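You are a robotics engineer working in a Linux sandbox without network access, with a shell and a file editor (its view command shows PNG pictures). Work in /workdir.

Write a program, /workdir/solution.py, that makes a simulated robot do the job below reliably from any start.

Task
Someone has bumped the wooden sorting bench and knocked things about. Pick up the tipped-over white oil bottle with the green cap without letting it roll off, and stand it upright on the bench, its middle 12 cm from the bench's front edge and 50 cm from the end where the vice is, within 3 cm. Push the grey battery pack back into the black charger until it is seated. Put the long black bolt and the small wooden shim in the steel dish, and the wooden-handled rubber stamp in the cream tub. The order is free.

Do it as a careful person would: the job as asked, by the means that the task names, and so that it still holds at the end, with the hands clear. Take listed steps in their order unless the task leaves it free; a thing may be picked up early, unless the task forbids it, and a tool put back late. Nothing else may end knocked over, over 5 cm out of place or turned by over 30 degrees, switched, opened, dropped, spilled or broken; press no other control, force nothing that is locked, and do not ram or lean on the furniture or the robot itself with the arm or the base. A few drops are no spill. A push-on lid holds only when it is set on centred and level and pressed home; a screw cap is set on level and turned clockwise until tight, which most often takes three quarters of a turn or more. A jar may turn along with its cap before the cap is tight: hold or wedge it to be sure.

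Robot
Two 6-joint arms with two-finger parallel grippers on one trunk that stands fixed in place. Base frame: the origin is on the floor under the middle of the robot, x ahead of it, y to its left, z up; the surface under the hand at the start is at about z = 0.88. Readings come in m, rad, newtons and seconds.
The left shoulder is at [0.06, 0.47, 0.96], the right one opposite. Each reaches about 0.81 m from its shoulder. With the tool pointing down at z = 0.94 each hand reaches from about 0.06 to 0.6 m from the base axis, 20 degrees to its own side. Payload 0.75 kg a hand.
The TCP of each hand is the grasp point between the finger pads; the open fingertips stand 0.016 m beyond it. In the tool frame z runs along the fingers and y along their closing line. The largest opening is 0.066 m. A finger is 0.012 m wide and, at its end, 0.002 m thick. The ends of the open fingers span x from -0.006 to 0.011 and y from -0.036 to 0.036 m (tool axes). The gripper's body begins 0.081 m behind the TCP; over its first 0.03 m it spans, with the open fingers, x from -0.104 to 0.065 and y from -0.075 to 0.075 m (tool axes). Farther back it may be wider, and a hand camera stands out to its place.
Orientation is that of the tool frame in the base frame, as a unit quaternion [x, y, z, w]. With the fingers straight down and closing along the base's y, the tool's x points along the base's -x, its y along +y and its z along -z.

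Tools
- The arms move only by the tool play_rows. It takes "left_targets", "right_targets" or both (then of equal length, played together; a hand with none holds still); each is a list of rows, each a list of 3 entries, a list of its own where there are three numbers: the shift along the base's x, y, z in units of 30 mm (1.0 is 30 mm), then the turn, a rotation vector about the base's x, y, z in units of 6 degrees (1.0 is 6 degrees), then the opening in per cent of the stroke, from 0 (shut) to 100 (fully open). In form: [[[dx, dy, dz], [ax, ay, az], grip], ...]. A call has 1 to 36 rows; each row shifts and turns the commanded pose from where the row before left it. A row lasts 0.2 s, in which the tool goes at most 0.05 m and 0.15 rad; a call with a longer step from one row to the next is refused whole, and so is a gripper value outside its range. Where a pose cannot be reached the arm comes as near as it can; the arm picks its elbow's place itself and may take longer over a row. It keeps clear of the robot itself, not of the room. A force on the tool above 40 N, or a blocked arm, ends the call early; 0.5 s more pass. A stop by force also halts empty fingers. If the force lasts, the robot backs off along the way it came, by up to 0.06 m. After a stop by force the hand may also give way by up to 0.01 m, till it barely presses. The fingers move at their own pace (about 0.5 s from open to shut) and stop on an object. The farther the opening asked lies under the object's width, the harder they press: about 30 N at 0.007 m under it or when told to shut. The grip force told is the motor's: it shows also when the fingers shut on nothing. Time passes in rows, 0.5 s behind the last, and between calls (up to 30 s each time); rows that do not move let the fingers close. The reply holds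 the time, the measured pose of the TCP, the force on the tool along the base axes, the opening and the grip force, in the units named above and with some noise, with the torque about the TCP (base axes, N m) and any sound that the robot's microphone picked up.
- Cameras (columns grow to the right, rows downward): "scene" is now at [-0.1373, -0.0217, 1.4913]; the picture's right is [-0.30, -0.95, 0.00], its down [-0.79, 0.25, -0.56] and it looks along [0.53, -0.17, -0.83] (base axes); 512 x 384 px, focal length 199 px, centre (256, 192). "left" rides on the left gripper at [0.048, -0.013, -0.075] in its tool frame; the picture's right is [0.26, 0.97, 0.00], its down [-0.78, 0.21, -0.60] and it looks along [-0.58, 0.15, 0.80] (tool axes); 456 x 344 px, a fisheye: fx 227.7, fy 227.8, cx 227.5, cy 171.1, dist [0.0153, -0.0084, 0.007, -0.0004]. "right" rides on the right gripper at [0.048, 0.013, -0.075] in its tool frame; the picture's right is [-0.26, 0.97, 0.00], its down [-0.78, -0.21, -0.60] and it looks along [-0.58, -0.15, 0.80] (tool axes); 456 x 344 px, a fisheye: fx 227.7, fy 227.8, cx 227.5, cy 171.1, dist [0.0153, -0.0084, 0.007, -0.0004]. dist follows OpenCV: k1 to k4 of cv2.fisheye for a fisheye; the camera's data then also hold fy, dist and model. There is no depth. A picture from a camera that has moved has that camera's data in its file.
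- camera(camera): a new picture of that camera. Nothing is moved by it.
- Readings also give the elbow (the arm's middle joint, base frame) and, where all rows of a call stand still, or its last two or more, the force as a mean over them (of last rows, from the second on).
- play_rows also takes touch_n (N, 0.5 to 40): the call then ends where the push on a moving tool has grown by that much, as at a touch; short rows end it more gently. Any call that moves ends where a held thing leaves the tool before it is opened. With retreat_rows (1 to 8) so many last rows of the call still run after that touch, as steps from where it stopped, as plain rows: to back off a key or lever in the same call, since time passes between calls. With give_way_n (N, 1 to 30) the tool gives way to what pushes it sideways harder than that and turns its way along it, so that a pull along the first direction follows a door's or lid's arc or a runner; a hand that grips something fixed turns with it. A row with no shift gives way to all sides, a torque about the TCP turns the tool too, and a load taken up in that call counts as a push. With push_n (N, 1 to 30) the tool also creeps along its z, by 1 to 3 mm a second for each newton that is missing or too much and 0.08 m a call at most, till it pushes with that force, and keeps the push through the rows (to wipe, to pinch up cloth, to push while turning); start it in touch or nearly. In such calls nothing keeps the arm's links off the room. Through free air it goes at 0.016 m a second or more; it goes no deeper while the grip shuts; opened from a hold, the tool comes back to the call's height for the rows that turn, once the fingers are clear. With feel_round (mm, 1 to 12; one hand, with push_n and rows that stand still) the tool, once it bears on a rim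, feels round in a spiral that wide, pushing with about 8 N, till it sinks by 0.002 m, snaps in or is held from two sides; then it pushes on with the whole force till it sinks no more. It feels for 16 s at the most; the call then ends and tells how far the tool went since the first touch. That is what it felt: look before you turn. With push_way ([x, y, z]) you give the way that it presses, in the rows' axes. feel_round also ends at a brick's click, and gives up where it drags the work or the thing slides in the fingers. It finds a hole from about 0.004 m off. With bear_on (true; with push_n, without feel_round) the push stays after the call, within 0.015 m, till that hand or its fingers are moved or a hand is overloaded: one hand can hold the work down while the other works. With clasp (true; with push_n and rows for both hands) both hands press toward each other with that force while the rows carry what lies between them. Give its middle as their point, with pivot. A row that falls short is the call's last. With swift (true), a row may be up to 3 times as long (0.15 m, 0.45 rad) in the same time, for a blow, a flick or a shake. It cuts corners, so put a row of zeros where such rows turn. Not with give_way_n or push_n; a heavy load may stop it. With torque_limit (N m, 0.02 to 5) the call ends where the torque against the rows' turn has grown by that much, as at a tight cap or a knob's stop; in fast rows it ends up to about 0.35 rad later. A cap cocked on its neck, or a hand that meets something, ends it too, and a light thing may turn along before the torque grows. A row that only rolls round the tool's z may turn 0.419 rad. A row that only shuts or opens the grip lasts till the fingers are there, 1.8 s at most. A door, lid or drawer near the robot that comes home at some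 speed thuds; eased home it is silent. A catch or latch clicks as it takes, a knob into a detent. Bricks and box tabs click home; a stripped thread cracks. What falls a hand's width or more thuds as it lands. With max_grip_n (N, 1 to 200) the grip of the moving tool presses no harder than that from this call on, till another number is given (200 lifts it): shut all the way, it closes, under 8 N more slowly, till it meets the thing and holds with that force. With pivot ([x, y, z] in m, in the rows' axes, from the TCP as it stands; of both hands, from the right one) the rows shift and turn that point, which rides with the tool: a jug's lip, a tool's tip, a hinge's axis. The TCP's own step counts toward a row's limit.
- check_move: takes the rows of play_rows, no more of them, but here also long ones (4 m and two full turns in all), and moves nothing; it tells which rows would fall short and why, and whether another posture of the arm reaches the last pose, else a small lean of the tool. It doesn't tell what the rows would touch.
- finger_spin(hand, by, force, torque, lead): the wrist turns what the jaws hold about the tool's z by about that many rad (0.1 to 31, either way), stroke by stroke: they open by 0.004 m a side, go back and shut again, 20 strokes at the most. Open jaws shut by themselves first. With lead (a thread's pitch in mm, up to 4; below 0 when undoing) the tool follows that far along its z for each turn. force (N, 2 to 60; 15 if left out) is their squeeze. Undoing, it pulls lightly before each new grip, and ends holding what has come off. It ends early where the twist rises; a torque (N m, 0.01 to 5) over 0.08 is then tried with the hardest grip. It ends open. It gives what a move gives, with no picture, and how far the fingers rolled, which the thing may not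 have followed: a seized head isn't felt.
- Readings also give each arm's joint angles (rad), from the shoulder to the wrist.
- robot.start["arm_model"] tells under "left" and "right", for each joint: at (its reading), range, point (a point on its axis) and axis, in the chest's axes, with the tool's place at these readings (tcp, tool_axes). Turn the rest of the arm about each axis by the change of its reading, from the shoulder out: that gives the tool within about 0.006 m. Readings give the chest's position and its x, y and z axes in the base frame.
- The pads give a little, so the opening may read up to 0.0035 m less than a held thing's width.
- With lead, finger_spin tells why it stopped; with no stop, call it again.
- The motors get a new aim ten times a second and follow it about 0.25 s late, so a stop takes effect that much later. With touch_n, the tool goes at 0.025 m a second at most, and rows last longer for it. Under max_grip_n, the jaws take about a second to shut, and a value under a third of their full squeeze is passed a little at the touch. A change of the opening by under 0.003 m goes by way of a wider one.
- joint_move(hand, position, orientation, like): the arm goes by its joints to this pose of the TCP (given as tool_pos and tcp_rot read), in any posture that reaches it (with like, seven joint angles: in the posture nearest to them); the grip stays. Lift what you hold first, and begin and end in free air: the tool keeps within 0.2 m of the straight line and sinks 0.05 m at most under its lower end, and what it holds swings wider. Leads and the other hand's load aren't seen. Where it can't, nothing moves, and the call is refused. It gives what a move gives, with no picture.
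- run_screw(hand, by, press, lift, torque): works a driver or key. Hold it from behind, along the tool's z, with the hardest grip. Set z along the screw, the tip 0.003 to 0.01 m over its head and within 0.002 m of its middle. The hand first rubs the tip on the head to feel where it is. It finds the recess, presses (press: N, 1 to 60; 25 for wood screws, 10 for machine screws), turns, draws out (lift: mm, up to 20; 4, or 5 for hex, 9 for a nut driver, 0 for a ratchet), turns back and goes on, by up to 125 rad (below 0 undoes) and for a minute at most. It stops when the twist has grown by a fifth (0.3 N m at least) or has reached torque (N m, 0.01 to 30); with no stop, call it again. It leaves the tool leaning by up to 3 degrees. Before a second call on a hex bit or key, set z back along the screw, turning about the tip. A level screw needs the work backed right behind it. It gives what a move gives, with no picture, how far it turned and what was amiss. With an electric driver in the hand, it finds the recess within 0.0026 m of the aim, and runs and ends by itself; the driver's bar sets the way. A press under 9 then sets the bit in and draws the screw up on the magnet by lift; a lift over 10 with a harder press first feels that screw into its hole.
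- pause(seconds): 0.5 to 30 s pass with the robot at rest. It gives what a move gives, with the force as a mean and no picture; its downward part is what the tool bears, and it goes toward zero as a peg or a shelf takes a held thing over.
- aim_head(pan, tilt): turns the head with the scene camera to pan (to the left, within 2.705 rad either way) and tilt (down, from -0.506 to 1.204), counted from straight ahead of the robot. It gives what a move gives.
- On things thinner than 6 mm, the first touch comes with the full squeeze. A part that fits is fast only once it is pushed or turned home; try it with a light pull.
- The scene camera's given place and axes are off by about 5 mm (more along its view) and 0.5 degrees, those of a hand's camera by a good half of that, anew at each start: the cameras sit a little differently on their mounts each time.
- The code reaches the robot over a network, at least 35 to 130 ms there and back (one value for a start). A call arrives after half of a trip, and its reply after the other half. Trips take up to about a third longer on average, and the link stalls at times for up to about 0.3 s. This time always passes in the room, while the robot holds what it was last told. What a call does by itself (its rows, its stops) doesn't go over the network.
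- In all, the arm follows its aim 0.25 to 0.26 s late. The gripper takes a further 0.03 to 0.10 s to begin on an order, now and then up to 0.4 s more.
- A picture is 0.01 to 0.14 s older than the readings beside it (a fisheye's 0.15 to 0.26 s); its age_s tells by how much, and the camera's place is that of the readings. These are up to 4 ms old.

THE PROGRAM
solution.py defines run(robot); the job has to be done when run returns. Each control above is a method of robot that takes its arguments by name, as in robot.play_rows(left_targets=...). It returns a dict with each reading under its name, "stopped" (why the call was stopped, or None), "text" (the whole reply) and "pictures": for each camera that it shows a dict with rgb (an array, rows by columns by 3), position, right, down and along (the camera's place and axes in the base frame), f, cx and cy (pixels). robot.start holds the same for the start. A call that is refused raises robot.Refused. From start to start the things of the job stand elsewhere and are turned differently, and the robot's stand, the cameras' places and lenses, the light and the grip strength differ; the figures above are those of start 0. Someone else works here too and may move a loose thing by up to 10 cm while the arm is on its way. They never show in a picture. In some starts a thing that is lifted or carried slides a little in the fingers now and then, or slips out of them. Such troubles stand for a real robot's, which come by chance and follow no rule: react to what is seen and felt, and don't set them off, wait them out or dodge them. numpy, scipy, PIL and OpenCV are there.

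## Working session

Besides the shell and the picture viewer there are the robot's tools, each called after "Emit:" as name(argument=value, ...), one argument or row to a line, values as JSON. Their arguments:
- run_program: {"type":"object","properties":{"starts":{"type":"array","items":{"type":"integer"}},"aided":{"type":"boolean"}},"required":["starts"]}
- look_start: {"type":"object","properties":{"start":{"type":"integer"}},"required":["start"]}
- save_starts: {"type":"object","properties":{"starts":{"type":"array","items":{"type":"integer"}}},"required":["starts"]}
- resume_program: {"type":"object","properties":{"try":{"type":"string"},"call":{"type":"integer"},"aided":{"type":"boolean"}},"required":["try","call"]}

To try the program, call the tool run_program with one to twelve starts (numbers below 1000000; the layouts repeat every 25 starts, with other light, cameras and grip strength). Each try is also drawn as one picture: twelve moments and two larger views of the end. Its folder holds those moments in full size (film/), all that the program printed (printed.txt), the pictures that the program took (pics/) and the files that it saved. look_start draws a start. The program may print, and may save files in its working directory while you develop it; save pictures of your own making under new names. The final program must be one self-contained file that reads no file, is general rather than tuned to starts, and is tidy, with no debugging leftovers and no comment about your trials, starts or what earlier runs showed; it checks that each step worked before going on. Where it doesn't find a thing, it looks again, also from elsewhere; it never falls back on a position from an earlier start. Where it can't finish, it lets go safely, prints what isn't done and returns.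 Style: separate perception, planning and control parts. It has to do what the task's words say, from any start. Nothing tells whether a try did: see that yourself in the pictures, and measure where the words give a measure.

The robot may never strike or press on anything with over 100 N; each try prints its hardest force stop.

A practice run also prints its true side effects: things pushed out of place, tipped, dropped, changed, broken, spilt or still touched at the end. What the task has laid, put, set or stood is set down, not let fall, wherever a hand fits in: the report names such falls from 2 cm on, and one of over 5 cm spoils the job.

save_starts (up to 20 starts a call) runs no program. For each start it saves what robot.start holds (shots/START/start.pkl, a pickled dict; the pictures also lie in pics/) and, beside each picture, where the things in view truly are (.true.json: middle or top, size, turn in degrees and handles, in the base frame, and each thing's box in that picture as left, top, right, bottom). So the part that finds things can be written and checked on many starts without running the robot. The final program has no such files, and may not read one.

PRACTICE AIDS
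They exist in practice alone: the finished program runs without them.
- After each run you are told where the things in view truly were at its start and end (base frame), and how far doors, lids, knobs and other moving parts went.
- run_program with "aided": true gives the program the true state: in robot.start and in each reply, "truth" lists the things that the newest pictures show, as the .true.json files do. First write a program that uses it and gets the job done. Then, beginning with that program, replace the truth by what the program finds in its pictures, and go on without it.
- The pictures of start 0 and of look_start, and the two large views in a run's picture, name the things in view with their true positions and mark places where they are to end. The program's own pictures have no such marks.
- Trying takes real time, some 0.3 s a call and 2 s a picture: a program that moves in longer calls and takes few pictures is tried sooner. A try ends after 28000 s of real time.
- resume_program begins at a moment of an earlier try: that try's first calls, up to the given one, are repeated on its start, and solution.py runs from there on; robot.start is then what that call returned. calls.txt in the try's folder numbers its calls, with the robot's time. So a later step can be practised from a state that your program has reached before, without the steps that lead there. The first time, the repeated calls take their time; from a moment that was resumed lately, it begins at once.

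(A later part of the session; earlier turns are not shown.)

```bash
cd /workdir; cat src/p6_job.py
```

```text
# ======================================================================================
# The job
# ======================================================================================


class Task:
    """Bringing one thing to where it belongs; target names the thing that takes it, if there is one."""

    def __init__(self, text, name, target=None):
        self.text, self.name, self.target = text, name, target
        self.tries = 0

    def seen(self, world):
        return all(name in world.poses for name in (self.name, self.target) if name)


class PutIn(Task):
    def goals(self, world):
        return goals_inside(world, self.name, self.target)

    def done(self, world):
        vessel = MODELS[self.target]
        middle = apply(inverse(world.poses[self.target]), world.middle(self.name))
        return (vessel.walls[:, :3] @ middle + vessel.walls[:, 3]).max() < -3 * MM


class Stand(Task):
    SPOT = np.array([0.12, -0.50, 0])

    def goals(self, world):
        return goals_standing(world, self.name, apply(world.bench, self.SPOT))

    def done(self, world):
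        off = world.middle(self.name) - apply(world.bench, self.SPOT)
        return world.poses[self.name][Z, Z] > 0.99 and length(off[:2]) < 0.023


class Seat(Task):
    def goals(self, world):
        return goals_seated(world, self.name, self.target)

    def done(self, world):
        place = inverse(world.poses[self.target]) @ world.poses[self.name]
        return place[Z, Z] > 0.98 and length(place[:2, 3] - SEAT[:2]) < 5 * MM and place[Z, 3] < SEAT[Z] + 2.5 * MM


class Worker:
    """Looks, plans and moves, step by step, and checks each step before the next."""

    GOOD_PLAN, MOST_TRIES = 4.5, 8

    def __init__(self, robot):
        self.robot, self.rng = robot, np.random.default_rng(1)
        self.arms = {side: Arm(robot, side) for side in ('left', 'right')}
        self.kinematics = [arm.kin for arm in self.arms.values()]
        self.calibration = Calibration(self.kinematics)
        self.world = self.tracker = None

    # Moving about

    def floor(self):
        """How high to keep over the bench: missing things may stand anywhere."""
        return max([2 * MODELS[name].half[Z] for name in self.world.lost], default=0.0)

    def travel(self, arm, q, floor=0.0):
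        path, room = route(self.world, arm.kin, arm.q, q, arm.gap, arm.load, max(floor, self.floor()))
        if room < 3 * MM:
            raise Setback('there is no free way')
        arm.correction = np.zeros(6)
        arm.follow(path, 0.022 if arm.held else 0.035)

    def rise(self, arm, height, way=UP):
        arm.follow(raised(arm.kin, arm.q, np.linspace(0, height, 6)[1:], way))

    def descend(self, arm, goal, short, way=UP):
        """From above a pose of the tool, come down until it is a little short of it."""
        height = max((arm.tool - goal)[:3, 3] @ way, short)
        path = raised(arm.kin, arm.posture(goal), np.linspace(height, short, 6), way)
        arm.follow(path, 0.01)

    def park(self, arm):
        rest = arm.kin.joints(pose(attitude(0.9 * arm.kin.sign, 0), [0.2, 0.66 * arm.kin.sign, 1.16]))
        if np.abs(arm.q - rest).max() > 0.2:
            if self.world:
                self.travel(arm, rest, 0.13)
            else:
                arm.follow(np.linspace(arm.q, rest, 20), 0.04)

    def employ(self, side):
        """An arm to work with; the other one gets out of the way."""
        self.park(self.arms['left' if side == 'right' else 'right'])
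        return self.arms[side]

    # Looking

    def look(self, arm, focus=None):
        view = arm.picture()
        if arm.held:
            arm.held, _ = fit_held(arm.held, view)
            view.hide(arm.load)
        self.calibration.register(view)
        arm.correction = difference(view.tool, arm.kin.tool(arm.q))
        self.tracker.watch(view, focus)
        return view

    def tour(self, arm, postures, floor, look):
        """Pictures from those of the postures that the arm gets to."""
        views = []
        for q in postures:
            try:
                self.travel(arm, q, floor)
                views.append(look(arm))
            except Setback as setback:
                self.check_hold(arm)
                print(f'A look is left out: {setback}.')
        return views

    def sweep(self, look):
        """Pictures of the whole bench with both hands."""
        views = []
        for side, count in (('left', 9), ('right', 11)):
            arm = self.employ(side)
            arm.set_opening(MAX_GAP)
            views += self.tour(arm, survey_postures(self.world, arm, count, self.rng), 0.12, look)
        return views

    def survey(self):
        """Find the bench, calibrate the arms and find the things."""
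        for arm in self.arms.values():
            self.park(arm)
        for pan, tilt in ((-0.05, 0.8), (0.15, 0.9), (-0.25, 0.7)):
            self.robot.aim_head(pan=pan, tilt=tilt)
            rough = rough_bench(self.robot.camera(camera='scene')['pictures']['scene'])
            if rough is not None:
                break
        else:
            raise Setback('the bench is not in sight')
        self.world, views = World(rough), []
        for _ in range(3):
            views += self.sweep(Arm.picture)
            bench = measure_bench(views, rough) if self.calibration.solve(views) > 0.6 else None
            if bench is not None:
                break
        else:
            raise Setback('the edges of the bench cannot be measured')
        self.world = World(bench)
        self.world.lost = {name: apply(bench, [0.25, -0.5, 0]) for name in MODELS}
        self.tracker = Tracker(self.world)
        self.tracker.search(views)

    def nearest_arm(self, point):
        busy = [arm for arm in self.arms.values() if arm.held]
        return busy[0] if busy else self.employ(min(self.kinematics, key=lambda kin: length(kin.shoulder - point)).side)

    def seek(self):
        """Find what is missing: first round where it was, then, with free hands, on the whole bench."""
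        for name in list(self.world.lost):
            if name in self.world.lost:
                around = self.world.lost[name] * [1, 1, 0] + BENCH_Z * UP
                arm = self.nearest_arm(around)
                if not arm.held:
                    arm.set_opening(MAX_GAP)
                postures = lookouts(self.world, arm, around + disc(0.1, 0.033), name, 4, self.floor(), self.rng)
                views = self.tour(arm, postures, 0.0, self.look)
                if views:
                    self.tracker.search(views, around)
        if any(arm.held for arm in self.arms.values()):
            return
        for _ in range(2):
            if self.world.lost:
                self.tracker.search(self.sweep(self.look))
        self.world.lost.clear()

    def inspect(self, arm, name, count=2):
        """Measure a thing from close by and from several sides."""
        points = apply(self.world.poses[name], thinned(MODELS[name].hull, 0.025))
        arm.set_opening(MAX_GAP)
        views = self.tour(arm, lookouts(self.world, arm, points, name, count, 0.03, self.rng), 0.03, self.look)
        if views and name in self.world.poses:
            self.tracker.confirm(name, views)
        self.check_world()

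    def check_world(self):
        if self.world.lost:
            raise Setback('the ' + ' and the '.join(self.world.lost) + ' is not where it was')

    def check_hold(self, arm):
        if arm.held and not max(arm.held.width - 8 * MM, MM) < arm.gap < arm.held.width + 4 * MM:
            if arm.gap < max(0.3 * arm.held.width, MM):
                name, middle = arm.held.name, apply(arm.tool, arm.load.mean(0))
                arm.held = None
                self.tracker.lose(name, middle)
                raise Setback(f'the {name} is no longer between the fingers')

    # Handling

    def pick(self, arm, plan):
        name, planned = plan.held.name, self.world.poses[plan.held.name]

        def grasp():
            self.look(arm, name)
            self.check_world()
            if MODELS[name].apart(planned, self.world.poses[name]) > 5 * MM:
                raise Setback(f'the {name} has moved')
            return self.world.poses[name] @ inverse(plan.held.place)

        arm.set_opening(plan.opening)
        self.travel(arm, raised(arm.kin, arm.kin.joints(planned @ inverse(plan.held.place)), HOVER))
        self.descend(arm, grasp(), 4 * MM)
        goal = grasp()
        arm.settle(shifted(goal, 3 * MM * UP), tolerance=1.5 * MM)
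        arm.step_to(goal, contact=True)
        arm.set_opening(0.0)
        if not max(plan.held.width - 5 * MM, MM) < arm.gap < plan.held.width + 3 * MM:
            gap = arm.gap
            arm.set_opening(plan.opening)
            raise Setback(f'the fingers shut to {gap / MM:.0f} mm on the {name}')
        off = difference(inverse(arm.tool) @ self.world.poses.pop(name), plan.held.place)
        arm.held = replace(plan.held, place=nudged(plan.held.place, off * [1, 0, 1, 0, 0, 0]))
        self.tracker.stowed.discard(name)
        self.rise(arm, 0.022)
        self.look(arm)

    def carry(self, arm, make_goals, target):
        """Bring the held thing over the best of its goals as the pictures now show them; returns goals and pose."""
        near = None
        for _ in range(8):
            self.check_hold(arm)
            self.seek()
            if target and target not in self.world.poses:
                raise Setback(f'the {target} is not found')
            goals = make_goals(self.world)
            plan = plan_release(self.world, arm.kin, arm.held, goals, near=near)
            if plan is None:
                raise Setback(f'there is no way to put the {arm.held.name} there')
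            near = arm.kin.joints(plan.goal @ inverse(arm.held.place))
            above = raised(arm.kin, near, goals.rise, goals.way)
            off = difference(arm.kin.tool(above), arm.tool)
            if length(off[:3]) < 0.008 and length(off[3:]) < 0.08:
                return goals, plan.goal
            self.travel(arm, above)
            self.look(arm, target)
        raise Setback('the hand does not come to rest over the place')

    def release(self, arm, height, way=UP):
        held, arm.held = arm.held, None
        self.world.poses[held.name] = arm.tool @ held.place
        arm.set_opening(held.width + RELEASE_MARGIN)
        self.rise(arm, max(height, HOVER), way)

    def set_down(self, arm, make_goals, target=None):
        name = arm.held.name
        goals, place = self.carry(arm, make_goals, target)
        goal = place @ inverse(arm.held.place)
        self.descend(arm, goal, 4 * MM)
        arm.settle(shifted(goal, 3 * MM * UP), tolerance=2 * MM)
        arm.step_to(shifted(goal, -MM * UP), contact=True)
        self.release(arm, goals.rise)
        if target:
            self.tracker.stowed.add(name)
        else:
            self.world.poses[name] = place

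    def seat(self, arm, task):
        name = task.name
        goals, place = self.carry(arm, task.goals, task.target)
        seat = inverse(self.world.poses[task.target]) @ place
        self.descend(arm, place @ inverse(arm.held.place), 0.029, goals.way)
        self.look(arm, task.target)
        self.check_world()
        goal = self.world.poses[task.target] @ seat @ inverse(arm.held.place)
        foot = arm.held.place[:3, 3]
        arm.settle(shifted(goal, 0.026 * goals.way), foot, 0.5 * MM)

        def tell(what):
            print(what, (apply(inverse(self.world.poses[task.target]), apply(arm.tool, foot)) / MM).round(1), arm.reply[arm.side + '_wrist_force'],
                  [line for line in arm.reply['text'].split('\n') if ':' not in line or any(w in line for w in ('sound', 'felt', 'heard', 'click'))])
        tell('over')
        for height in (0.018, 0.008, 0.0):
            arm.follow([arm.posture(shifted(goal, height * goals.way))], 0.005, contact=True)
            tell(height)
        for force in (8, 15, 25):
            arm.play(np.zeros((8, 6)), push_n=force, push_way=(-goals.way).tolist())
            tell(force)
        self.look(arm)
        self.release(arm, 0.06, goals.way)
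        self.tracker.stowed.add(name)

    # Choosing and doing the tasks

    def plan(self, task):
        """The best way to do a task, and whether it only leads to a spot from which to take the thing up again."""
        goals = task.goals(self.world)
        if not len(goals.costs):
            return None, False
        direct = plan_transfer(self.world, self.kinematics, task.name, goals)
        if direct and direct.cost < self.GOOD_PLAN:
            return direct, False
        relay = plan_relay(self.world, self.kinematics, task.name, goals, direct.cost - 2 if direct else np.inf, self.rng)
        return relay or direct, relay is not None

    def choose(self, tasks):
        """The first task with a good plan, or else the one with the best."""
        best = None, None, None
        for task in tasks:
            plan, relay = self.plan(task)
            if plan and (best[1] is None or plan.cost < best[1].cost):
                best = task, plan, relay
            if plan and (plan.cost < self.GOOD_PLAN or tight_only(self.world, plan)):
                return task, plan, relay
        return best

    def attempt(self, task, plan, relay):
        arm = self.employ(plan.kin.side)
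        if task.target and not relay:
            self.inspect(arm, task.target, 3 if isinstance(task, Seat) else 2)
        self.inspect(arm, task.name)
        plan, relay = self.plan(task)
        if plan is None:
            raise Setback('no grasp leads there')
        arm = self.employ(plan.kin.side)
        self.pick(arm, plan)
        if relay:
            self.set_down(arm, lambda world: goals_near(world, task.name, plan.goal))
            return
        if isinstance(task, Seat):
            self.seat(arm, task)
        else:
            self.set_down(arm, task.goals, task.target)
        self.inspect(arm, task.name)

    def recover(self):
        """After a setback: put down what is held, lift the hands clear and find what is missing."""
        for arm in self.arms.values():
            for _ in range(3):
                try:
                    self.check_hold(arm)
                    low = BENCH_Z + 0.09 - arm.tool[Z, 3]
                    if low > 0.01:
                        self.rise(arm, min(low, 0.06))
                    if arm.held:
                        name, here = arm.held.name, arm.tool[:3, 3]
                        self.set_down(arm, lambda world: goals_free(world, name, here))
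                    break
                except Setback as setback:
                    print(f'While recovering: {setback}.')
        self.seek()

    def work(self, tasks):
        self.survey()
        self.seek()
        while True:
            left = [task for task in tasks if task.tries < self.MOST_TRIES and task.seen(self.world) and not task.done(self.world)]
            task, plan, relay = self.choose(left)
            if task is None:
                break
            task.tries += 1
            try:
                self.attempt(task, plan, relay)
            except Setback as setback:
                print(f'{task.text}: {setback}.')
                self.recover()
        for arm in self.arms.values():
            self.park(arm)


def run(robot):
    tasks = [PutIn('Bolt in the dish', 'bolt', 'dish'), PutIn('Shim in the dish', 'shim', 'dish'),
             PutIn('Stamp in the tub', 'stamp', 'tub'), Seat('Battery in the charger', 'battery', 'charger'),
             Stand('Bottle upright at its place', 'bottle')]
    worker = Worker(robot)
    worker.work(tasks)
    for task in tasks:
        if not (task.seen(worker.world) and task.done(worker.world)):
            print(f'Not done: {task.text}.')
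```

```bash
cd /workdir; cat src/p5_control.py
```

```text
# ======================================================================================
# Control
# ======================================================================================


class Setback(Exception):
    """A step cannot go on as planned; the message tells what was seen or felt."""


class Arm:
    """Moves one arm along paths of joint readings, works its fingers and takes its pictures.

    Friction leaves each joint a dead band round its aim, and weight shifts that band. The arm leads each joint by
    half the band in the way that it is to turn, takes the lead back on arrival and learns the rest from the readings.
    """

    ROW_SHIFT, ROW_TURN, ROWS_PER_CALL = 0.03, np.radians(6), 36

    def __init__(self, robot, side):
        self.robot, self.side = robot, side
        self.kin = Kinematics(side, robot.start)
        self.lens = Camera(robot.start['pictures'][side], np.eye(4))
        self.wood_rgb = WOOD_RGB
        self.opening, self.held = MAX_GAP, None
        self.correction = np.zeros(6)
        self._note(robot.start)
        self.aim, self.aim_known = self.q.copy(), np.ones(6, bool)

    def _note(self, reply):
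        self.reply = reply
        self.q = self.kin.read(reply)
        self.gap = max(reply[self.side + '_finger_gap'], 0.0)

    @property
    def tool(self):
        """Where the tool is, by the readings and the latest picture."""
        return nudged(self.kin.tool(self.q), self.correction)

    @property
    def load(self):
        return self.held and self.held.points

    def posture(self, goal):
        return self.kin.joints(nudged(goal, -self.correction), LONGEST_REACH)

    def _aim_for(self, q, lead):
        """The aim that leaves the joints at q; lead is 1 for one that turns up, -1 down and 0 for one at rest."""
        elbow, wrist, tool = self.kin.links(q)
        out, forearm, lever = length((wrist + tool[:3, 3])[:2] / 2), unit(wrist - elbow), np.cross(UP, tool[:3, Z])
        sag = [0, 3.19 * out - 0.12, 0.37, 0.51 * lever @ forearm, 0.31 * lever @ unit(np.cross(forearm, tool[:3, Z])), 0]
        return q + np.radians(lead * [0.14, 0.32 + 1.6 * out, 0.49, 0.13, 0.21, 0.24] - sag)

    def play(self, steps, **options):
        """Play steps of the commanded pose; returns why the robot stopped, or None."""
        grip = float(np.clip(100 * self.opening / MAX_GAP, 0, 100))
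        rows = [[(s[:3] / self.ROW_SHIFT).tolist(), (s[3:] / self.ROW_TURN).tolist(), grip] for s in steps]
        for i in range(0, len(rows), self.ROWS_PER_CALL):
            self._note(self.robot.play_rows(**{self.side + '_targets': rows[i:i + self.ROWS_PER_CALL]}, **options))
            if self.reply['stopped']:
                break
        if self.reply['stopped'] or options:
            self.aim, self.aim_known = self.q.copy(), np.zeros(6, bool)
        return self.reply['stopped']

    def _timed(self, path, pace):
        """The path cut into rows that start and end gently and go at most pace each."""
        places = self.kin.nominal(path)
        steps = difference(places[1:], places[:-1])
        cost = np.max([length(steps[:, :3]), 0.3 * length(steps[:, 3:]), 0.4 * np.abs(np.diff(path[:, 2]))], 0)
        way = np.r_[0, np.cumsum(cost + 1e-9)]
        count = int(way[-1] / pace) + 1
        speed = np.r_[1, np.full(count, 2), 1] if count > 1 else np.ones(1)
        marks = np.r_[0, np.cumsum(speed)] / speed.sum() * way[-1]
        return np.stack([np.interp(marks, way, joint) for joint in path.T], -1)

    def follow(self, path, pace=0.012, contact=False):
        """Go along a path of joint readings. With contact the arm is expected to be held up on the way."""
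        path = self._timed(np.vstack([self.q, path]), pace)
        lead, aims = np.zeros(6), [self.aim]
        for a, b in zip(path, path[1:]):
            lead = np.clip(lead + (b - a) / 0.001, -1, 1)
            aim = self._aim_for(b, lead)
            step = difference(self.kin.nominal(aim), self.kin.nominal(aims[-1]))
            parts = int(max(length(step[:3]) / 0.045, length(step[3:]) / 0.135)) + 1
            aims += list(np.linspace(aims[-1], aim, parts + 1)[1:])
        self.aim = self._aim_for(path[-1], np.zeros(6))
        places = self.kin.nominal(np.array(aims + aims[-1:] * 2 + [self.aim]))
        stopped = self.play(difference(places[1:], places[:-1]))
        if stopped:
            raise Setback('the arm stopped: ' + stopped)
        if not contact:
            miss, driven = self.q - path[-1], np.abs(lead) > 0.99
            trust = np.where(self.aim_known & (np.abs(miss) < 0.015), 0.5, 1.0)
            self.aim = self.aim + miss * trust * driven
            self.aim_known |= driven & (np.ptp(path, axis=0) > 0.03)

    def step_to(self, goal, point=Gripper.PAD, contact=False):
        """One small move to a pose, minding a point of the tool most.

        The shoulder sticks hardest, so the other joints do it wherever that leans the tool only a little.
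        """
        offset, weights = pose(p=point), np.array([1 / 0.3 / MM] * 3 + [1 / 0.01] * 3)
        miss = difference(goal @ offset, self.tool @ offset)
        here = self.kin.tool(self.q) @ offset
        slope = difference(self.kin.tool(self.q + 1e-5 * np.eye(6)) @ offset, here).T / 1e-5
        step = np.linalg.lstsq(slope * weights[:, None] * [1, 0, 1, 1, 1, 1], miss * weights, rcond=1e-6)[0]
        goal_q = self.q + step if length(miss[3:] - slope[3:] @ step) < 0.02 else self.posture(goal)
        if not self.kin.freedom(goal_q) > -0.08:
            raise Setback('the arm cannot reach there')
        self.follow([goal_q], contact=contact)

    def settle(self, goal, point=Gripper.PAD, tolerance=1.0 * MM, tries=4):
        """Close in on a nearby pose until a point of the tool is within the tolerance."""
        for _ in range(tries):
            miss = difference(goal @ pose(p=point), self.tool @ pose(p=point))
            if length(miss[:3]) < tolerance and length(miss[3:]) < 0.025:
                return
            self.step_to(goal, point)

    def set_opening(self, opening):
        opening = min(opening, MAX_GAP)
        if abs(opening - self.opening) > MM:
            self.opening = opening
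            self.play(np.zeros((1, 6)))

    def picture(self):
        picture = self.robot.camera(camera=self.side)['pictures'][self.side]
        view = View(picture, self.kin, self.q, self.gap, self.wood_rgb)
        self.wood_rgb = 0.7 * self.wood_rgb + 0.3 * view.wood_rgb
        return view
```

```bash
cd /workdir; for s in 0 1 2 3; do echo == $s; grep -E ">>|<|setback|held|plan " runs/013_start$s/trace.txt | cut -c1-330; done
```

```text
== 0
   plan battery right  cost 0.4 tilt 20 19 q2 1.26 1.00 open 66
   plan battery right  cost 0.4 tilt 20 19 q2 1.26 1.01 open 66
   held battery score 0.64 [  0.5   0.   -0.7   3.9 -27.2   1.3] gap 49.5
   held battery score 0.51 [  0.4   0.1  -0.3   2.4 -31.4   1.8] gap 49.4
   held battery score 0.47 [  0.7   0.1  -0.6   3.3 -25.1   1. ] gap 49.4
   >> over 0 0 foot [ 0.9 21.7 53.5] lean [-0.2 -0.1] yaw -0.0 F [18.6, 7.1, 5.1]
   >> step foot [ 0.2 20.3 47.3] lean [-0.2  0.2] yaw 0.0 F [-6.4, -2.4, -6.4]
   >> down foot [-0.2 21.  47.6] lean [-0.1 -0.5] yaw -0.0 F [10.3, 4.4, 3.3]
   held battery score 0.49 [ 0.9  0.1 -0.7  4.2  2.5 -0.4] gap 49.4
   >> over -2 0 foot [-1.6 21.2 50.9] lean [-0.  -0.3] yaw -0.1 F [11.9, 5.2, 0.7]
   >> step foot [-1.6 20.2 49.3] lean [-0.  -0.2] yaw -0.1 F [-18.1, -7.6, -9.8]
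   >> down foot [-2.  21.2 48.5] lean [ 0. -1.] yaw -0.1 F [-4.3, -2.4, -3.0]
   held battery score 0.50 [ 0.8  0.1 -0.6  2.9  1.7  0. ] gap 49.4
   >> over -1 0 foot [-2.  19.  48.8] lean [0.1 0.1] yaw 0.1 F [-14.3, -6.9, -10.2]
   >> step foot [-0.8 19.4 46.8] lean [ 0. -0.] yaw -0.0 F [-11.2, -5.5, -8.0]
   >> down foot [-0.7 20.4 46.9] lean [ 0.  -0.6] yaw -0.1 F [-18.1, -8.5, -8.5]
   held battery score 0.48 [ 0.9  0.1 -0.7  2.9  2.7 -0. ] gap 49.4
   >> over 0 1 foot [-0.4 22.2 51.1] lean [ 0.  -0.7] yaw -0.0 F [8.0, 2.9, 0.1]
   >> step foot [-0.4 21.3 46. ] lean [ 0.1 -0.5] yaw -0.0 F [-15.8, -6.6, -9.2]
   >> down foot [-0.4 21.4 40.9] lean [ 0.1 -0.5] yaw -0.0 F [-15.1, -6.4, -10.0]
   held battery score 0.46 [ 0.7  0.1 -0.5  3.5 -0.9 -0.4] gap 49.4
   >> over 0 -2 foot [ 1.4 18.7 51.2] lean [-0.2  0.8] yaw -0.2 F [-9.9, -4.0, -7.2]
   >> step foot [ 1.4 18.6 47.1] lean [-0.3  0.6] yaw -0.1 F [-10.9, -5.9, -6.7]
   >> down foot [ 1.4 18.9 46.7] lean [-0.3  0. ] yaw -0.2 F [9.7, 3.4, 4.9]
   held battery score 0.50 [ 1.2  0.1 -0.9  4.  16.5 -0.8] gap 49.4
   >> over 0 3 foot [-0.  25.1 51.1] lean [-0.1 -0.6] yaw 0.0 F [3.4, 1.8, -1.6]
   >> step foot [-0.5 21.6 47. ] lean [0.1 0.1] yaw 0.2 F [-15.9, -6.3, -9.1]
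   >> down foot [-0.  22.  41.1] lean [0. 0.] yaw 0.2 F [-0.5, -1.6, -1.9]
   held battery score 0.46 [ 0.9  0.1 -0.6  6.3 10.6 -1.7] gap 49.4
   >> feel from 3 -3 foot [ 2.7 17.2 48.7] lean [ 0.1 -0.1] yaw -0.0 F [1.4, 0.6, -2.7]
   <120 play_rows> None | ['the right tool went since the first touch: [-0.0041, -0.0035, -0.0024]']
   >> felt foot [ 3.5 16.1 45.3] lean [ 0.3 -4.1] yaw 1.4 F [-7.3, -1.7, 4.5]
   held battery score 0.50 [ 0.8  0.  -2.5  8.6 35.2 -5.4] gap 49.5
   >> seen foot [ 3.1 22.3 45.7] lean [ 0.3 -4.1] yaw 1.1 F [-7.3, -1.7, 4.5]
   >> true [ 2.5 18.8 51. ] 181.0 0 [0.583, -0.257, 0.904] 0
   >> 20 foot [ 4.5 23.3 44.6] lean [ 0.3 -5. ] yaw 0.8 F [9.3, 5.8, 25.3]
   held battery score 0.48 [ 0.8  0.  -2.4  9.6 49.1 -6.4] gap 49.5
   >> seen foot [ 3.3 23.3 45.6] lean [ 0.3 -5. ] yaw 0.7 F [9.3, 5.8, 25.3]
   >> true [ 2.5 18.8 51. ] 181.0 1 [0.583, -0.257, 0.904] 0
   >> 28 foot [ 3.8 26.8 46.4] lean [ 0.1 -6.7] yaw 0.6 F [12.1, 7.5, 35.6]
   held battery score 0.49 [ 0.7  0.  -2.3  7.  76.2 -6.3] gap 49.5
   >> seen foot [ 3.4 25.9 45.1] lean [ 0.1 -6.7] yaw 0.6 F [12.1, 7.5, 35.6]
   >> true [ 2.9 19.7 50. ] 180.0 1 [0.584, -0.257, 0.904] 0
setback the battery is not where it was
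   >> true {'name': 'spare battery pack', 'centre': [0.597, -0.243, 0.942], 'size': [0.05, 0.045, 0.054], 'yaw': 116.0, 'tilt': 38, 'foot_top_z': [0.906, 0.979]} {'name': 'battery charger', 'centre': [0.584, -0.26, 0.904], 'size': [0.08, 0.125, 0.048], 'yaw': -64.0, 'tilt': 0, 'foot_top_z': [0.88, 0.928]}
== 1
   plan battery right  cost 0.3 tilt 15 14 q2 1.20 1.04 open 66
   plan battery right  cost 0.3 tilt 15 15 q2 1.20 1.04 open 66
   held battery score 0.69 [ -1.8  -0.   -0.1   7.1 -10.   -2.9] gap 49.4
   held battery score 0.57 [-1.4  0.1 -0.7  9.8 -3.8 -3.5] gap 49.4
   held battery score 0.57 [-1.5  0.  -0.4  9.8 -3.5 -4.3] gap 49.4
   >> over 0 0 foot [-0.6 21.8 53.6] lean [-0.2 -0.3] yaw 0.2 F [-2.8, -1.5, -3.7]
   >> step foot [-1.3 19.5 46.8] lean [0.1 0.2] yaw -0.1 F [-6.2, -1.6, -4.8]
   >> down foot [ 0.6 19.2 41.1] lean [-0.1  0.4] yaw -0.2 F [-12.9, -5.3, -9.1]
   held battery score 0.52 [-1.5  0.  -0.5 10.1 -1.9 -4.2] gap 49.4
   >> over -2 0 foot [-2.6 21.6 50.6] lean [ 0.2 -0.5] yaw -0.0 F [14.9, 6.9, 2.5]
   >> step foot [-2.9 19.4 48.4] lean [-0.  -0.3] yaw 0.1 F [-13.4, -5.8, -8.4]
   >> down foot [-3.5 20.9 48.1] lean [ 0.2 -1.1] yaw 0.1 F [-16.0, -6.8, -6.7]
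   held battery score 0.52 [-1.4  0.1 -0.6  8.7  1.2 -3.1] gap 49.4
   >> over 2 0 foot [ 2.  19.9 50.2] lean [0.  0.2] yaw -0.0 F [18.5, 6.2, 4.3]
   >> step foot [ 1.5 18.7 50.2] lean [-0.1 -0.1] yaw 0.1 F [-3.8, -1.6, -2.1]
   >> down foot [ 1.2 20.7 47.9] lean [ 0.1 -1. ] yaw -0.1 F [17.4, 6.4, 10.1]
   held battery score 0.58 [-1.4  0.  -0.6 10.6  3.3 -4.3] gap 49.4
   >> over 0 -3 foot [-0.3 17.7 51.9] lean [-0.   0.4] yaw -0.1 F [16.3, 6.1, 3.9]
   >> step foot [-0.1 16.6 43.9] lean [-0.1  0.6] yaw 0.1 F [-9.9, -5.0, -8.8]
   >> down foot [-0.2 16.6 40.6] lean [-0.   0.6] yaw -0.1 F [-13.1, -5.7, -9.1]
   held battery score 0.58 [-1.5 -0.  -0.5  9.1 -0.  -3.7] gap 49.4
   >> over 0 -1 foot [ 1.  17.3 50.1] lean [-0.1  0.2] yaw -0.1 F [-12.1, -5.0, -10.0]
   >> step foot [-0.3 19.4 50.3] lean [-0.1 -0.3] yaw 0.0 F [-8.0, -3.1, -5.2]
   >> down foot [ 0.3 20.4 47.8] lean [ 0.1 -0.7] yaw 0.1 F [-12.6, -5.3, -6.2]
   held battery score 0.54 [-1.4  0.1 -0.7 10.   3.  -3.7] gap 49.4
   >> over 0 2 foot [-0.2 21.1 47.1] lean [ 0.1 -0.7] yaw -0.1 F [-7.2, -2.6, -6.9]
   >> step foot [ 0.3 22.4 47.1] lean [ 0. -1.] yaw 0.0 F [-9.7, -4.2, -7.5]
   >> down foot [ 0.1 22.4 46.8] lean [ 0.2 -1.4] yaw -0.4 F [-14.6, -6.5, -7.2]
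   held battery score 0.56 [-1.4  0.1 -0.7  9.9  0.8 -3.6] gap 49.4
   >> feel from 3 3 foot [ 1.9 24.3 50.7] lean [ 0.3 -0.7] yaw -0.0 F [13.1, 5.4, 4.3]
   <122 play_rows> None | ['the right tool went since the first touch: [-0.004, -0.0021, -0.0023]']
   >> felt foot [ 2.  22.4 43.8] lean [ 1.2 -3.2] yaw 0.8 F [14.3, 8.4, 12.0]
   held battery score 0.56 [ -2.8   0.1  -1.2   5.2 -69.1  -1.4] gap 49.1
   >> seen foot [ 1.3 22.3 44.6] lean [ 1.1 -3.3] yaw 1.3 F [14.3, 8.4, 12.0]
   >> true [ 1.4 23.7 50. ] 1.0 7 [0.567, -0.263, 0.904] 0
   >> 20 foot [ 0.6 22.9 44.4] lean [ 1.1 -4.8] yaw 1.4 F [8.4, 7.1, 24.4]
   held battery score 0.57 [ -2.8   0.   -1.2   6.  -68.6  -1.5] gap 49.1
   >> seen foot [ 1.4 22.4 44.3] lean [ 1.1 -4.7] yaw 1.1 F [8.4, 7.1, 24.4]
   >> true [ 1.4 23.7 49. ] 1.0 8 [0.567, -0.263, 0.904] 0
   >> 28 foot [ 1.7 24.1 43.9] lean [ 1.1 -6. ] yaw 1.1 F [7.7, 7.5, 32.9]
   held battery score 0.58 [ -2.9   0.   -1.3   6.  -68.4  -1.3] gap 49.1
   >> seen foot [ 1.  23.7 44.3] lean [ 1.  -5.9] yaw 0.7 F [7.7, 7.5, 32.9]
   >> true [ 1.4 23.7 49. ] 1.0 9 [0.567, -0.263, 0.904] 0
setback the battery is not where it was
   >> true {'name': 'spare battery pack', 'centre': [0.577, -0.265, 0.942], 'size': [0.05, 0.045, 0.054], 'yaw': -71.0, 'tilt': 43, 'foot_top_z': [0.907, 0.977]} {'name': 'battery charger', 'centre': [0.567, -0.268, 0.904], 'size': [0.08, 0.125, 0.048], 'yaw': -71.0, 'tilt': 0, 'foot_top_z': [0.88, 0.928]}
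== 2
   plan battery right  cost 0.3 tilt 10 9 q2 1.13 0.90 open 66
   plan battery right  cost 0.3 tilt 10 9 q2 1.13 0.90 open 66
   held battery score 0.65 [-0.2  0.1 -1.4 10.  -7.5 -3.4] gap 49.4
   held battery score 0.59 [-0.1  0.1 -1.5 11.2 -4.7 -3.7] gap 49.4
   held battery score 0.59 [ 0.1  0.2 -1.7 12.3 -0.5 -4.3] gap 49.4
   >> over 0 0 foot [ 0.6 18.8 49.8] lean [-0.1 -0.1] yaw 0.1 F [-20.0, -11.5, -10.7]
   >> step foot [-1.3 20.8 46.7] lean [ 0.3 -0.5] yaw 0.1 F [10.9, 6.5, 4.0]
   >> down foot [-1.  21.5 47. ] lean [ 0.3 -1. ] yaw -0.1 F [-12.6, -7.3, -3.0]
   held battery score 0.60 [-0.1  0.2 -1.5  9.5 -5.3 -2.6] gap 49.4
   >> over -2 0 foot [-2.  19.9 49.9] lean [-0.2  0.2] yaw 0.2 F [-21.7, -13.1, -10.4]
   >> step foot [-2.3 20.7 46.8] lean [0.2 0.1] yaw -0.1 F [12.3, 7.2, 4.4]
   >> down foot [-2.4 20.6 47.5] lean [ 0.  -0.5] yaw 0.1 F [-20.5, -11.9, -7.6]
   held battery score 0.59 [-0.   0.2 -1.5  9.3 -4.5 -2.4] gap 49.4
   >> over -1 0 foot [-0.7 18.5 46.4] lean [-0.1  0.7] yaw -0.0 F [-12.0, -7.9, -9.3]
   >> step foot [-0.8 19.2 46.4] lean [-0.1  0.6] yaw -0.0 F [-18.5, -11.9, -9.7]
   >> down foot [-0.4 19.5 46.9] lean [-0.1  0. ] yaw -0.1 F [-20.8, -12.4, -8.3]
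   held battery score 0.61 [-0.   0.2 -1.5  8.9 -5.1 -2.3] gap 49.4
   >> over 0 -3 foot [ 0.2 17.5 52.3] lean [0.  0.8] yaw -0.1 F [-9.3, -6.8, -7.0]
   >> step foot [-0.  16.5 45.8] lean [-0.3  1.2] yaw 0.1 F [17.1, 9.6, 10.0]
   >> down foot [-0.5 17.2 45.7] lean [ 0.1 -0.5] yaw -0.2 F [11.2, 6.4, 5.4]
   held battery score 0.66 [ 0.6  0.2 -2.1 12.9 16.5 -2.9] gap 49.4
   >> over 0 -2 foot [-1.  19.8 51.6] lean [ 0.2 -0.6] yaw 0.0 F [6.4, 3.7, -0.4]
   >> step foot [ 0.6 18.  47.1] lean [-0.2 -0.2] yaw 0.0 F [-10.1, -6.2, -7.9]
   >> down foot [ 0.  18.3 47. ] lean [ 0.  -0.6] yaw 0.0 F [13.9, 8.0, 10.5]
   held battery score 0.66 [ 0.5  0.2 -2.  13.1 12.6 -3.7] gap 49.4
   >> over 0 2 foot [ 0.6 20.9 51.3] lean [ 0.  -0.7] yaw -0.0 F [-6.4, -4.5, -4.3]
   >> step foot [ 0.4 22.2 45.9] lean [ 0.1 -1. ] yaw 0.0 F [-3.8, -2.8, -3.6]
   >> down foot [-0.8 22.3 46.4] lean [ 0.2 -1.6] yaw 0.2 F [-14.8, -8.6, -6.7]
   held battery score 0.61 [-0.1  0.2 -1.5 10.6 -3.4 -3.5] gap 49.4
   >> feel from 3 -3 foot [ 2.2 14.7 48.8] lean [0.1 0.8] yaw 0.1 F [-14.1, -7.6, -11.3]
   <118 play_rows> stopped in row 4 (right hand): it sank and bears again, or is held from two sides; the commanded pose is now the measured one | ['the right tool went since the first touch: [0.0019, 0.0018, -0.0282]', 'heard: snap', 'stopped in row 4 (right hand): it sank and bears again, or is held from two sides; the command
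   >> felt foot [ 1.  18.6 19.2] lean [0.5 0.5] yaw 0.2 F [20.8, 11.9, 11.5]
   held battery score 0.56 [ -0.4   0.1  -1.6   7.8 -29.7  -2.1] gap 49.4
   >> seen foot [ 0.1 19.5 18.4] lean [0.6 0.3] yaw 0.2 F [20.8, 11.9, 11.5]
   >> true [ 0.3 20.2 23. ] 0.0 0 [0.53, -0.196, 0.904] 0
   >> 20 foot [-1.3 22.2 18.3] lean [ 1.  -2.4] yaw 0.3 F [8.1, 3.9, 25.1]
   held battery score 0.57 [ 0.2  0.1 -2.1  9.9 13.8 -3.4] gap 49.9
   >> seen foot [-0.2 21.6 17.9] lean [ 1.1 -2.4] yaw 0.4 F [8.1, 3.9, 25.1]
   >> true [-0.1 19.3 23. ] 0.0 0 [0.531, -0.196, 0.904] 0
   >> 28 foot [-0.5 23.6 17.2] lean [ 1.2 -3.5] yaw 0.6 F [6.1, 4.1, 35.1]
   held battery score 0.57 [ 0.5  0.1 -2.3  8.4 31.7 -2.9] gap 49.3
   >> seen foot [-0.3 22.8 17.6] lean [ 1.2 -3.7] yaw 0.4 F [6.1, 4.1, 35.1]
   >> true [ 0.3 20.2 23. ] 0.0 0 [0.531, -0.196, 0.904] 0
   <124 play_rows> stopped in row 1 (right hand): the force on the tool passed its limit at 40 N (the readings are from after the stop); the commanded pose is now the measured one | ['stops so far: 1, the hardest at 40 N', 'stopped in row 1 (right hand): the force on the tool passed its limit at 40 N (the readings are from after
   <125 play_rows> None | ['stops so far: 1, the hardest at 40 N']
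   <126 play_rows> None | ['stops so far: 1, the hardest at 40 N']
   <127 play_rows> None | ['stops so far: 1, the hardest at 40 N']
   <129 play_rows> None | ['stops so far: 1, the hardest at 40 N']
   >> final [[ 0.02 -0.02  1.  ]
   >> true {'name': 'spare battery pack', 'centre': [0.551, -0.188, 0.927], 'size': [0.05, 0.045, 0.054], 'yaw': -68.0, 'tilt': 0, 'foot_top_z': [0.9, 0.953]} {'name': 'battery charger', 'centre': [0.532, -0.195, 0.904], 'size': [0.08, 0.125, 0.048], 'yaw': -69.0, 'tilt': 0, 'foot_top_z': [0.88, 0.928]}
== 3
   plan battery left RELAY cost 2.0 tilt 20 20 q2 1.64 0.95 open 66
   plan battery left RELAY cost 2.0 tilt 20 20 q2 1.03 0.94 open 66
   held battery score 0.79 [-0.2  0.1  0.1  8.1 25.9  0.6] gap 44.7
   held battery score 0.82 [-0.2  0.1 -0.2  7.4 24.2  0. ] gap 44.7
   plan battery right  cost 1.6 tilt 50 49 q2 0.96 0.84 open 66
   plan battery right  cost 1.6 tilt 50 49 q2 0.96 0.83 open 66
   held battery score 0.86 [-1.5  0.2  0.1  4.  18.8  5.6] gap 49.5
   held battery score 0.84 [-1.5  0.2 -0.6  3.7  2.2  6.5] gap 49.5
   held battery score 0.85 [-1.5  0.2 -0.6  3.8  0.5  7. ] gap 49.5
   >> over 0 0 foot [-0.7 19.2 47.5] lean [ 0.2 -0.1] yaw -0.2 F [-7.1, -4.8, -4.5]
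   >> step foot [-1.5 20.4 46.5] lean [-0.  -0.5] yaw -0.0 F [-6.9, -3.1, -4.2]
   >> down foot [-1.  20.1 41.1] lean [-0.2 -0.6] yaw -0.1 F [-9.8, -6.6, -6.7]
   held battery score 0.79 [-1.5  0.2 -0.8  3.3 -3.1  6.4] gap 49.5
   >> over 3 0 foot [ 3.2 19.8 49.9] lean [0.1 0.2] yaw 0.0 F [-19.2, -9.6, -8.5]
   >> step foot [ 3.7 21.5 47. ] lean [-0.4 -0.4] yaw 0.1 F [8.2, 3.5, -2.1]
   >> down foot [ 2.9 21.  47.3] lean [-0.4 -0.5] yaw 0.4 F [-15.3, -8.2, -5.3]
   held battery score 0.82 [-1.5  0.2 -0.7  3.5  0.2  6. ] gap 49.5
   >> over -1 0 foot [-2.9 19.5 48.3] lean [0.  0.2] yaw 0.0 F [-8.3, -5.2, -7.3]
   >> step foot [-2.5 20.1 47.8] lean [ 0.1 -0.2] yaw 0.2 F [15.9, 8.8, 0.3]
   >> down foot [-2.8 21.1 48.1] lean [ 0.3 -1. ] yaw 0.0 F [3.4, 1.7, -2.6]
   held battery score 0.86 [-1.6  0.2 -0.5  3.4  2.2  6.7] gap 49.5
   >> over 0 -2 foot [-1.7 17.9 52.7] lean [0.4 0.3] yaw 0.2 F [-19.8, -10.8, -7.7]
   >> step foot [-0.5 18.8 50.5] lean [ 0.1 -0.1] yaw 0.0 F [7.4, 3.4, 1.1]
   >> down foot [ 0.2 19.2 46.2] lean [ 0.1 -0.3] yaw -0.3 F [0.2, -0.3, -4.3]
   held battery score 0.81 [-1.5  0.2 -0.6  3.7  0.2  6.9] gap 49.5
   >> over 0 -3 foot [ 0.5 17.8 52.1] lean [-0.1  0.1] yaw 0.2 F [-6.1, -2.3, -5.3]
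   >> step foot [ 0.2 16.4 48.8] lean [-0.1 -0.2] yaw 0.2 F [-9.0, -6.4, -3.6]
   >> down foot [-0.  18.1 49.3] lean [-0.3 -1.7] yaw -0.2 F [-11.1, -5.1, -3.9]
   held battery score 0.82 [-1.5  0.2 -0.6  3.8 -0.3  6.2] gap 49.5
   >> over 0 2 foot [-0.6 21.7 48.3] lean [0.1 0.3] yaw 0.0 F [-10.5, -5.0, -5.7]
   >> step foot [-1.1 22.9 49.2] lean [ 0.1 -0.1] yaw 0.2 F [2.8, -0.1, -2.0]
   >> down foot [-0.4 23.8 46.9] lean [-0.1 -0.7] yaw -0.1 F [4.9, 3.3, 0.0]
   held battery score 0.85 [-1.5  0.2 -0.6  3.6 -0.3  7.2] gap 49.5
   >> feel from 3 -3 foot [ 3.9 17.5 49.8] lean [-0.1 -0. ] yaw 0.1 F [1.7, 0.0, -3.6]
   <146 play_rows> None | ['the right tool went since the first touch: [0.0014, 0.0072, -0.0016]']
   >> felt foot [ 0.5 27.7 48.2] lean [-1.4 -4.5] yaw -0.0 F [-23.2, -13.1, 11.8]
   held battery score 0.85 [ -1.4   0.2  -1.2   1.9 -60.    4.5] gap 49.5
   >> seen foot [ 2.3 24.7 47. ] lean [-1.4 -4.3] yaw -0.4 F [-23.2, -13.1, 11.8]
   >> true [ 2.4 21.5 50. ] 180.0 2 [0.657, -0.105, 0.904] 0
   >> 20 foot [ 2.6 29.3 45.8] lean [-1.6 -6. ] yaw -0.4 F [3.2, -0.4, 22.2]
   held battery score 0.83 [ -1.4   0.2  -1.4   2.  -82.3   3. ] gap 49.5
   >> seen foot [ 2.1 25.9 46.8] lean [-1.5 -6. ] yaw -0.2 F [3.2, -0.4, 22.2]
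   >> true [ 1.7 20.7 50. ] 180.0 2 [0.66, -0.103, 0.904] 0
   >> 28 foot [ 3.1 30.8 46.6] lean [-2.1 -8.3] yaw -0.2 F [3.0, 0.3, 29.9]
   held battery score 0.71 [ -1.2   0.1  -0.7   1.8 -96.5  -2.4] gap 49.5
   >> seen foot [ 1.8 27.5 46.1] lean [-2.  -8.2] yaw -0.1 F [3.0, 0.3, 29.9]
   >> true [ 1.6 22.1 50. ] 180.0 3 [0.662, -0.102, 0.904] 0
   >> final [[-0.38  0.02  0.93]
   >> true {'name': 'spare battery pack', 'centre': [0.674, -0.081, 0.946], 'size': [0.05, 0.045, 0.054], 'yaw': 130.0, 'tilt': 23, 'foot_top_z': [0.911, 0.981]} {'name': 'battery charger', 'centre': [0.663, -0.101, 0.904], 'size': [0.08, 0.125, 0.048], 'yaw': -50.0, 'tilt': 0, 'foot_top_z': [0.88, 0.928]}
```

```bash
cd /workdir; cat src/p2b_things.py src/p3c_track.py
```

```text
MODELS = {
    'bottle': Model(Solid((0, 0), [(19, 0, WHITE), (22.8, 2.5, WHITE), (22.8, 65.3, GREEN), (22.8, 75.1, WHITE),
                                   (22.8, 80.2, WHITE), (18, 88.7, WHITE), (8.7, 103.7, WHITE), (8.7, 107.8, GREEN),
                                   (11.7, 110.4, GREEN), (11.7, 126.1, GREEN)]),
                    rests=[(X, 0), (X, 90)], symmetry=0),
    'stamp': Model(Solid((27.3, 11.2), [(2.5, 0, ORANGE), (2.5, 16, ORANGE), (1, 17.5, ORANGE)]),
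                   Solid((0, 0), [(8.6, 17, ORANGE), (6.9, 27, ORANGE), (7.5, 37, ORANGE), (12.4, 49, ORANGE),
                                  (15.6, 58, ORANGE), (15.4, 65, ORANGE), (11.2, 72, ORANGE), (5, 75.8, ORANGE)]),
                   rests=[(X, 0), (X, 88), (Y, 108)], symmetry=2),
    'shim': Model(Solid((58.4, 5.4), [(0.5, 0, OLIVE), (0.5, 19.6, OLIVE)]), rests=[(X, 0), (X, 90)], symmetry=2),
    'bolt': Model(Solid((0, 0), [(6, 0, BLACK), (6, 4.4, BLACK), (2.7, 4.4, BLACK), (2.7, 59.4, BLACK)]),
                  rests=[(X, 93.4)], symmetry=0),
    'battery': Model(Solid((10.9, 9.5), [(2.8, 0, BLACK), (2.8, 24, BLACK)]),
                     Solid((6.9, 4.3), [(11.8, 23.8, BLACK), (15.9, 29.4, BLACK), (17.9, 38.6, GREY), (18.6, 45, GREY),
                                        (17.6, 50.1, GREY), (14, 52.2, PLATE)]),
                     rests=[(X, 0), (X, 180), (X, 75), (Y, 74)], symmetry=2),
    'charger': Model(Solid((32.8, 56), [(5.5, 0, SLATE), (6.5, 42.5, SLATE), (2.3, 47.2, SLATE)]),
                     marks=[patch((28.2, 12.1), (0, -40.3), 47.2, SLATE, BLUE),
                            patch((16, 14.1), (0, 20), 47.2, SLATE, BLACK)],
                     rests=[(X, 0), (Y, 91), (Y, -91)], wobble=0.08),
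    'tub': Model(Solid((22.4, 27.4), [(14.1, 0, CREAM), (17.8, 7.5, CREAM), (19.8, 58.5, CREAM), (17.3, 58.5, CREAM),
                                      (15, 3, CREAM)]), symmetry=2),
    'dish': Model(Solid((0, 0), [(60, 0, OTHER), (66, 8, OTHER), (72.5, 38, OTHER), (74.5, 40.5, STEEL),
                                 (70.5, 40.5, STEEL), (63.5, 9, STEEL), (58, 3, STEEL)]), symmetry=0),
}

# What is built on the bench, in mm in the bench frame: x inward from the front edge, y along it from the vice's end.
FITTINGS = [Shape(block(*bounds)) for bounds in [
    ((-10, 138), (-210, -50), (0, 25)),  # foot of the vice
    ((-90, 108), (-200, -60), (-40, 125)),  # vice
    ((460, 620), (-415, 0), (0, 320)),  # drawer cabinet
    ((515, 620), (-1500, -490), (0, 110)),  # cable trunking
    ((480, 520), (-625, -575), (15, 90)),  # the charger's plug
    ((208, 432), (-940, -760), (0, 20)),  # scale
    ((20, 175), (-1090, -965), (0, 20)),  # ink pad
    ((60, 620), (-1500, -1085), (0, 200)),  # motor test rig
    ((610, 680), (-1500, 400), (0, 700)),  # wall
]]
def stiffness_of(*spreads):
    """For refine: how far a thing may be expected to lie from a pose, along x, y and z and about them."""
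    return np.diag(1 / np.array(spreads) ** 2)


LEVEL = stiffness_of(0.02, 0.02, 1e-4, 1e-3, 1e-3, 0.4)
LOOSE = stiffness_of(0.02, 0.02, 0.008, 0.25, 0.25, 0.4)
PINCHED = stiffness_of(0.003, 0.0004, 0.003, 0.02, 0.1, 0.02)


def fit_held(held, view):
    """A held thing as a picture shows it, for it may have slid or swung between the pads; and the agreement."""
    model, tool = MODELS[held.name], view.tool
    axes = np.kron(np.eye(2), tool[:3, :3])

    def fit(seeds):
        return fitted(model, [tool @ seed for seed in seeds], [view], [], axes @ PINCHED @ axes.T, reaches=(5, 3, 2, 1.5))

    score, place = fit([held.place])
    if 0 < score < 0.6:
        slides = [shifted(pose(turn(Y, swing)), [x, 0, z]) for swing, x, z in zip(*grid([-0.25, 0, 0.25], *[[-0.008, 0, 0.008]] * 2))]
        rival = fit([slide @ held.place for slide in slides])
        if rival[0] > score + 0.1:
            score, place = rival
    return (replace(held, place=inverse(tool) @ place) if score > Tracker.SURE else held), score


class Tracker:
    """Keeps the world's poses in step with the pictures, and notes what has gone missing."""

    SURE, DOUBTFUL = 0.42, 0.25
    WHOLE_BENCH = (0.0, -0.95), (0.48, -0.15)

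    def __init__(self, world):
        self.world = world
        self.stowed = set()

    def lose(self, name, middle):
        self.world.poses.pop(name, None)
        self.world.lost[name] = middle
        self.stowed.discard(name)

    def search(self, views, around=None):
        """Seek the missing things, the large ones first: round a point, or on the whole bench."""
        world = self.world
        low, high = self.WHOLE_BENCH if around is None else apply(inverse(world.bench), around)[:2] + [[-0.15], [0.15]]
        search = Search(views, world.bench, np.maximum(low, [0, -1.1]), np.minimum(high, [0.52, 0]))
        for name in sorted(world.lost, key=lambda name: -MODELS[name].half.prod()):
            model = MODELS[name]

            def free(place):
                return (world.distance(apply(place, model.points)) < 3 * MM).mean() < 0.25

            seeds = search.seeds(model, 8, free)
            for stiffness in (model.unrest, LOOSE):
                score, place = identified(model, seeds, views, world.bodies(), stiffness, free)
                if score > self.SURE:
                    world.poses[name] = place
                    del world.lost[name]
                    break

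    def confirm(self, name, views):
        """Refit a thing to views from several sides; if they, or the last of them, don't bear it out, it is missing."""
        model, others, known = MODELS[name], self.world.bodies([name]), self.world.poses[name]
        if name in self.stowed:
            seeds = [nudged(known, step) for step in np.vstack([np.zeros(6), np.eye(6)[:2] * 0.012, np.eye(6)[:2] * -0.012])]
            score, place = fitted(model, seeds, views, others, LOOSE)
        else:
            score, place = identified(model, [known], views, others, model.unrest)
        if score > self.SURE and not self._absent(name, place, views[-1]):
            self.world.poses[name] = place
        else:
            self.lose(name, self.world.middle(name))

    def watch(self, view, focus=None):
        """Refit the thing in focus to one view, and any other that it shows out of place."""
        for name in set(self.world.poses) - self.stowed:
            model, others, known = MODELS[name], self.world.bodies([name]), self.world.poses[name]
            if name == focus or self._absent(name, known, view):
                score, place = fitted(model, [known], [view], others, LEVEL, reaches=(8, 5, 3, 2, 1.5))
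                if score > self.SURE:
                    self.world.poses[name] = place
                elif score < self.DOUBTFUL and self._absent(name, known, view):
                    self.lose(name, self.world.middle(name))

    def _absent(self, name, place, view):
        model, others = MODELS[name], self.world.bodies([name])
        return sight_value(model, place, view, others) > 0.3 and agreement(model, place, [view], others) < self.DOUBTFUL
```

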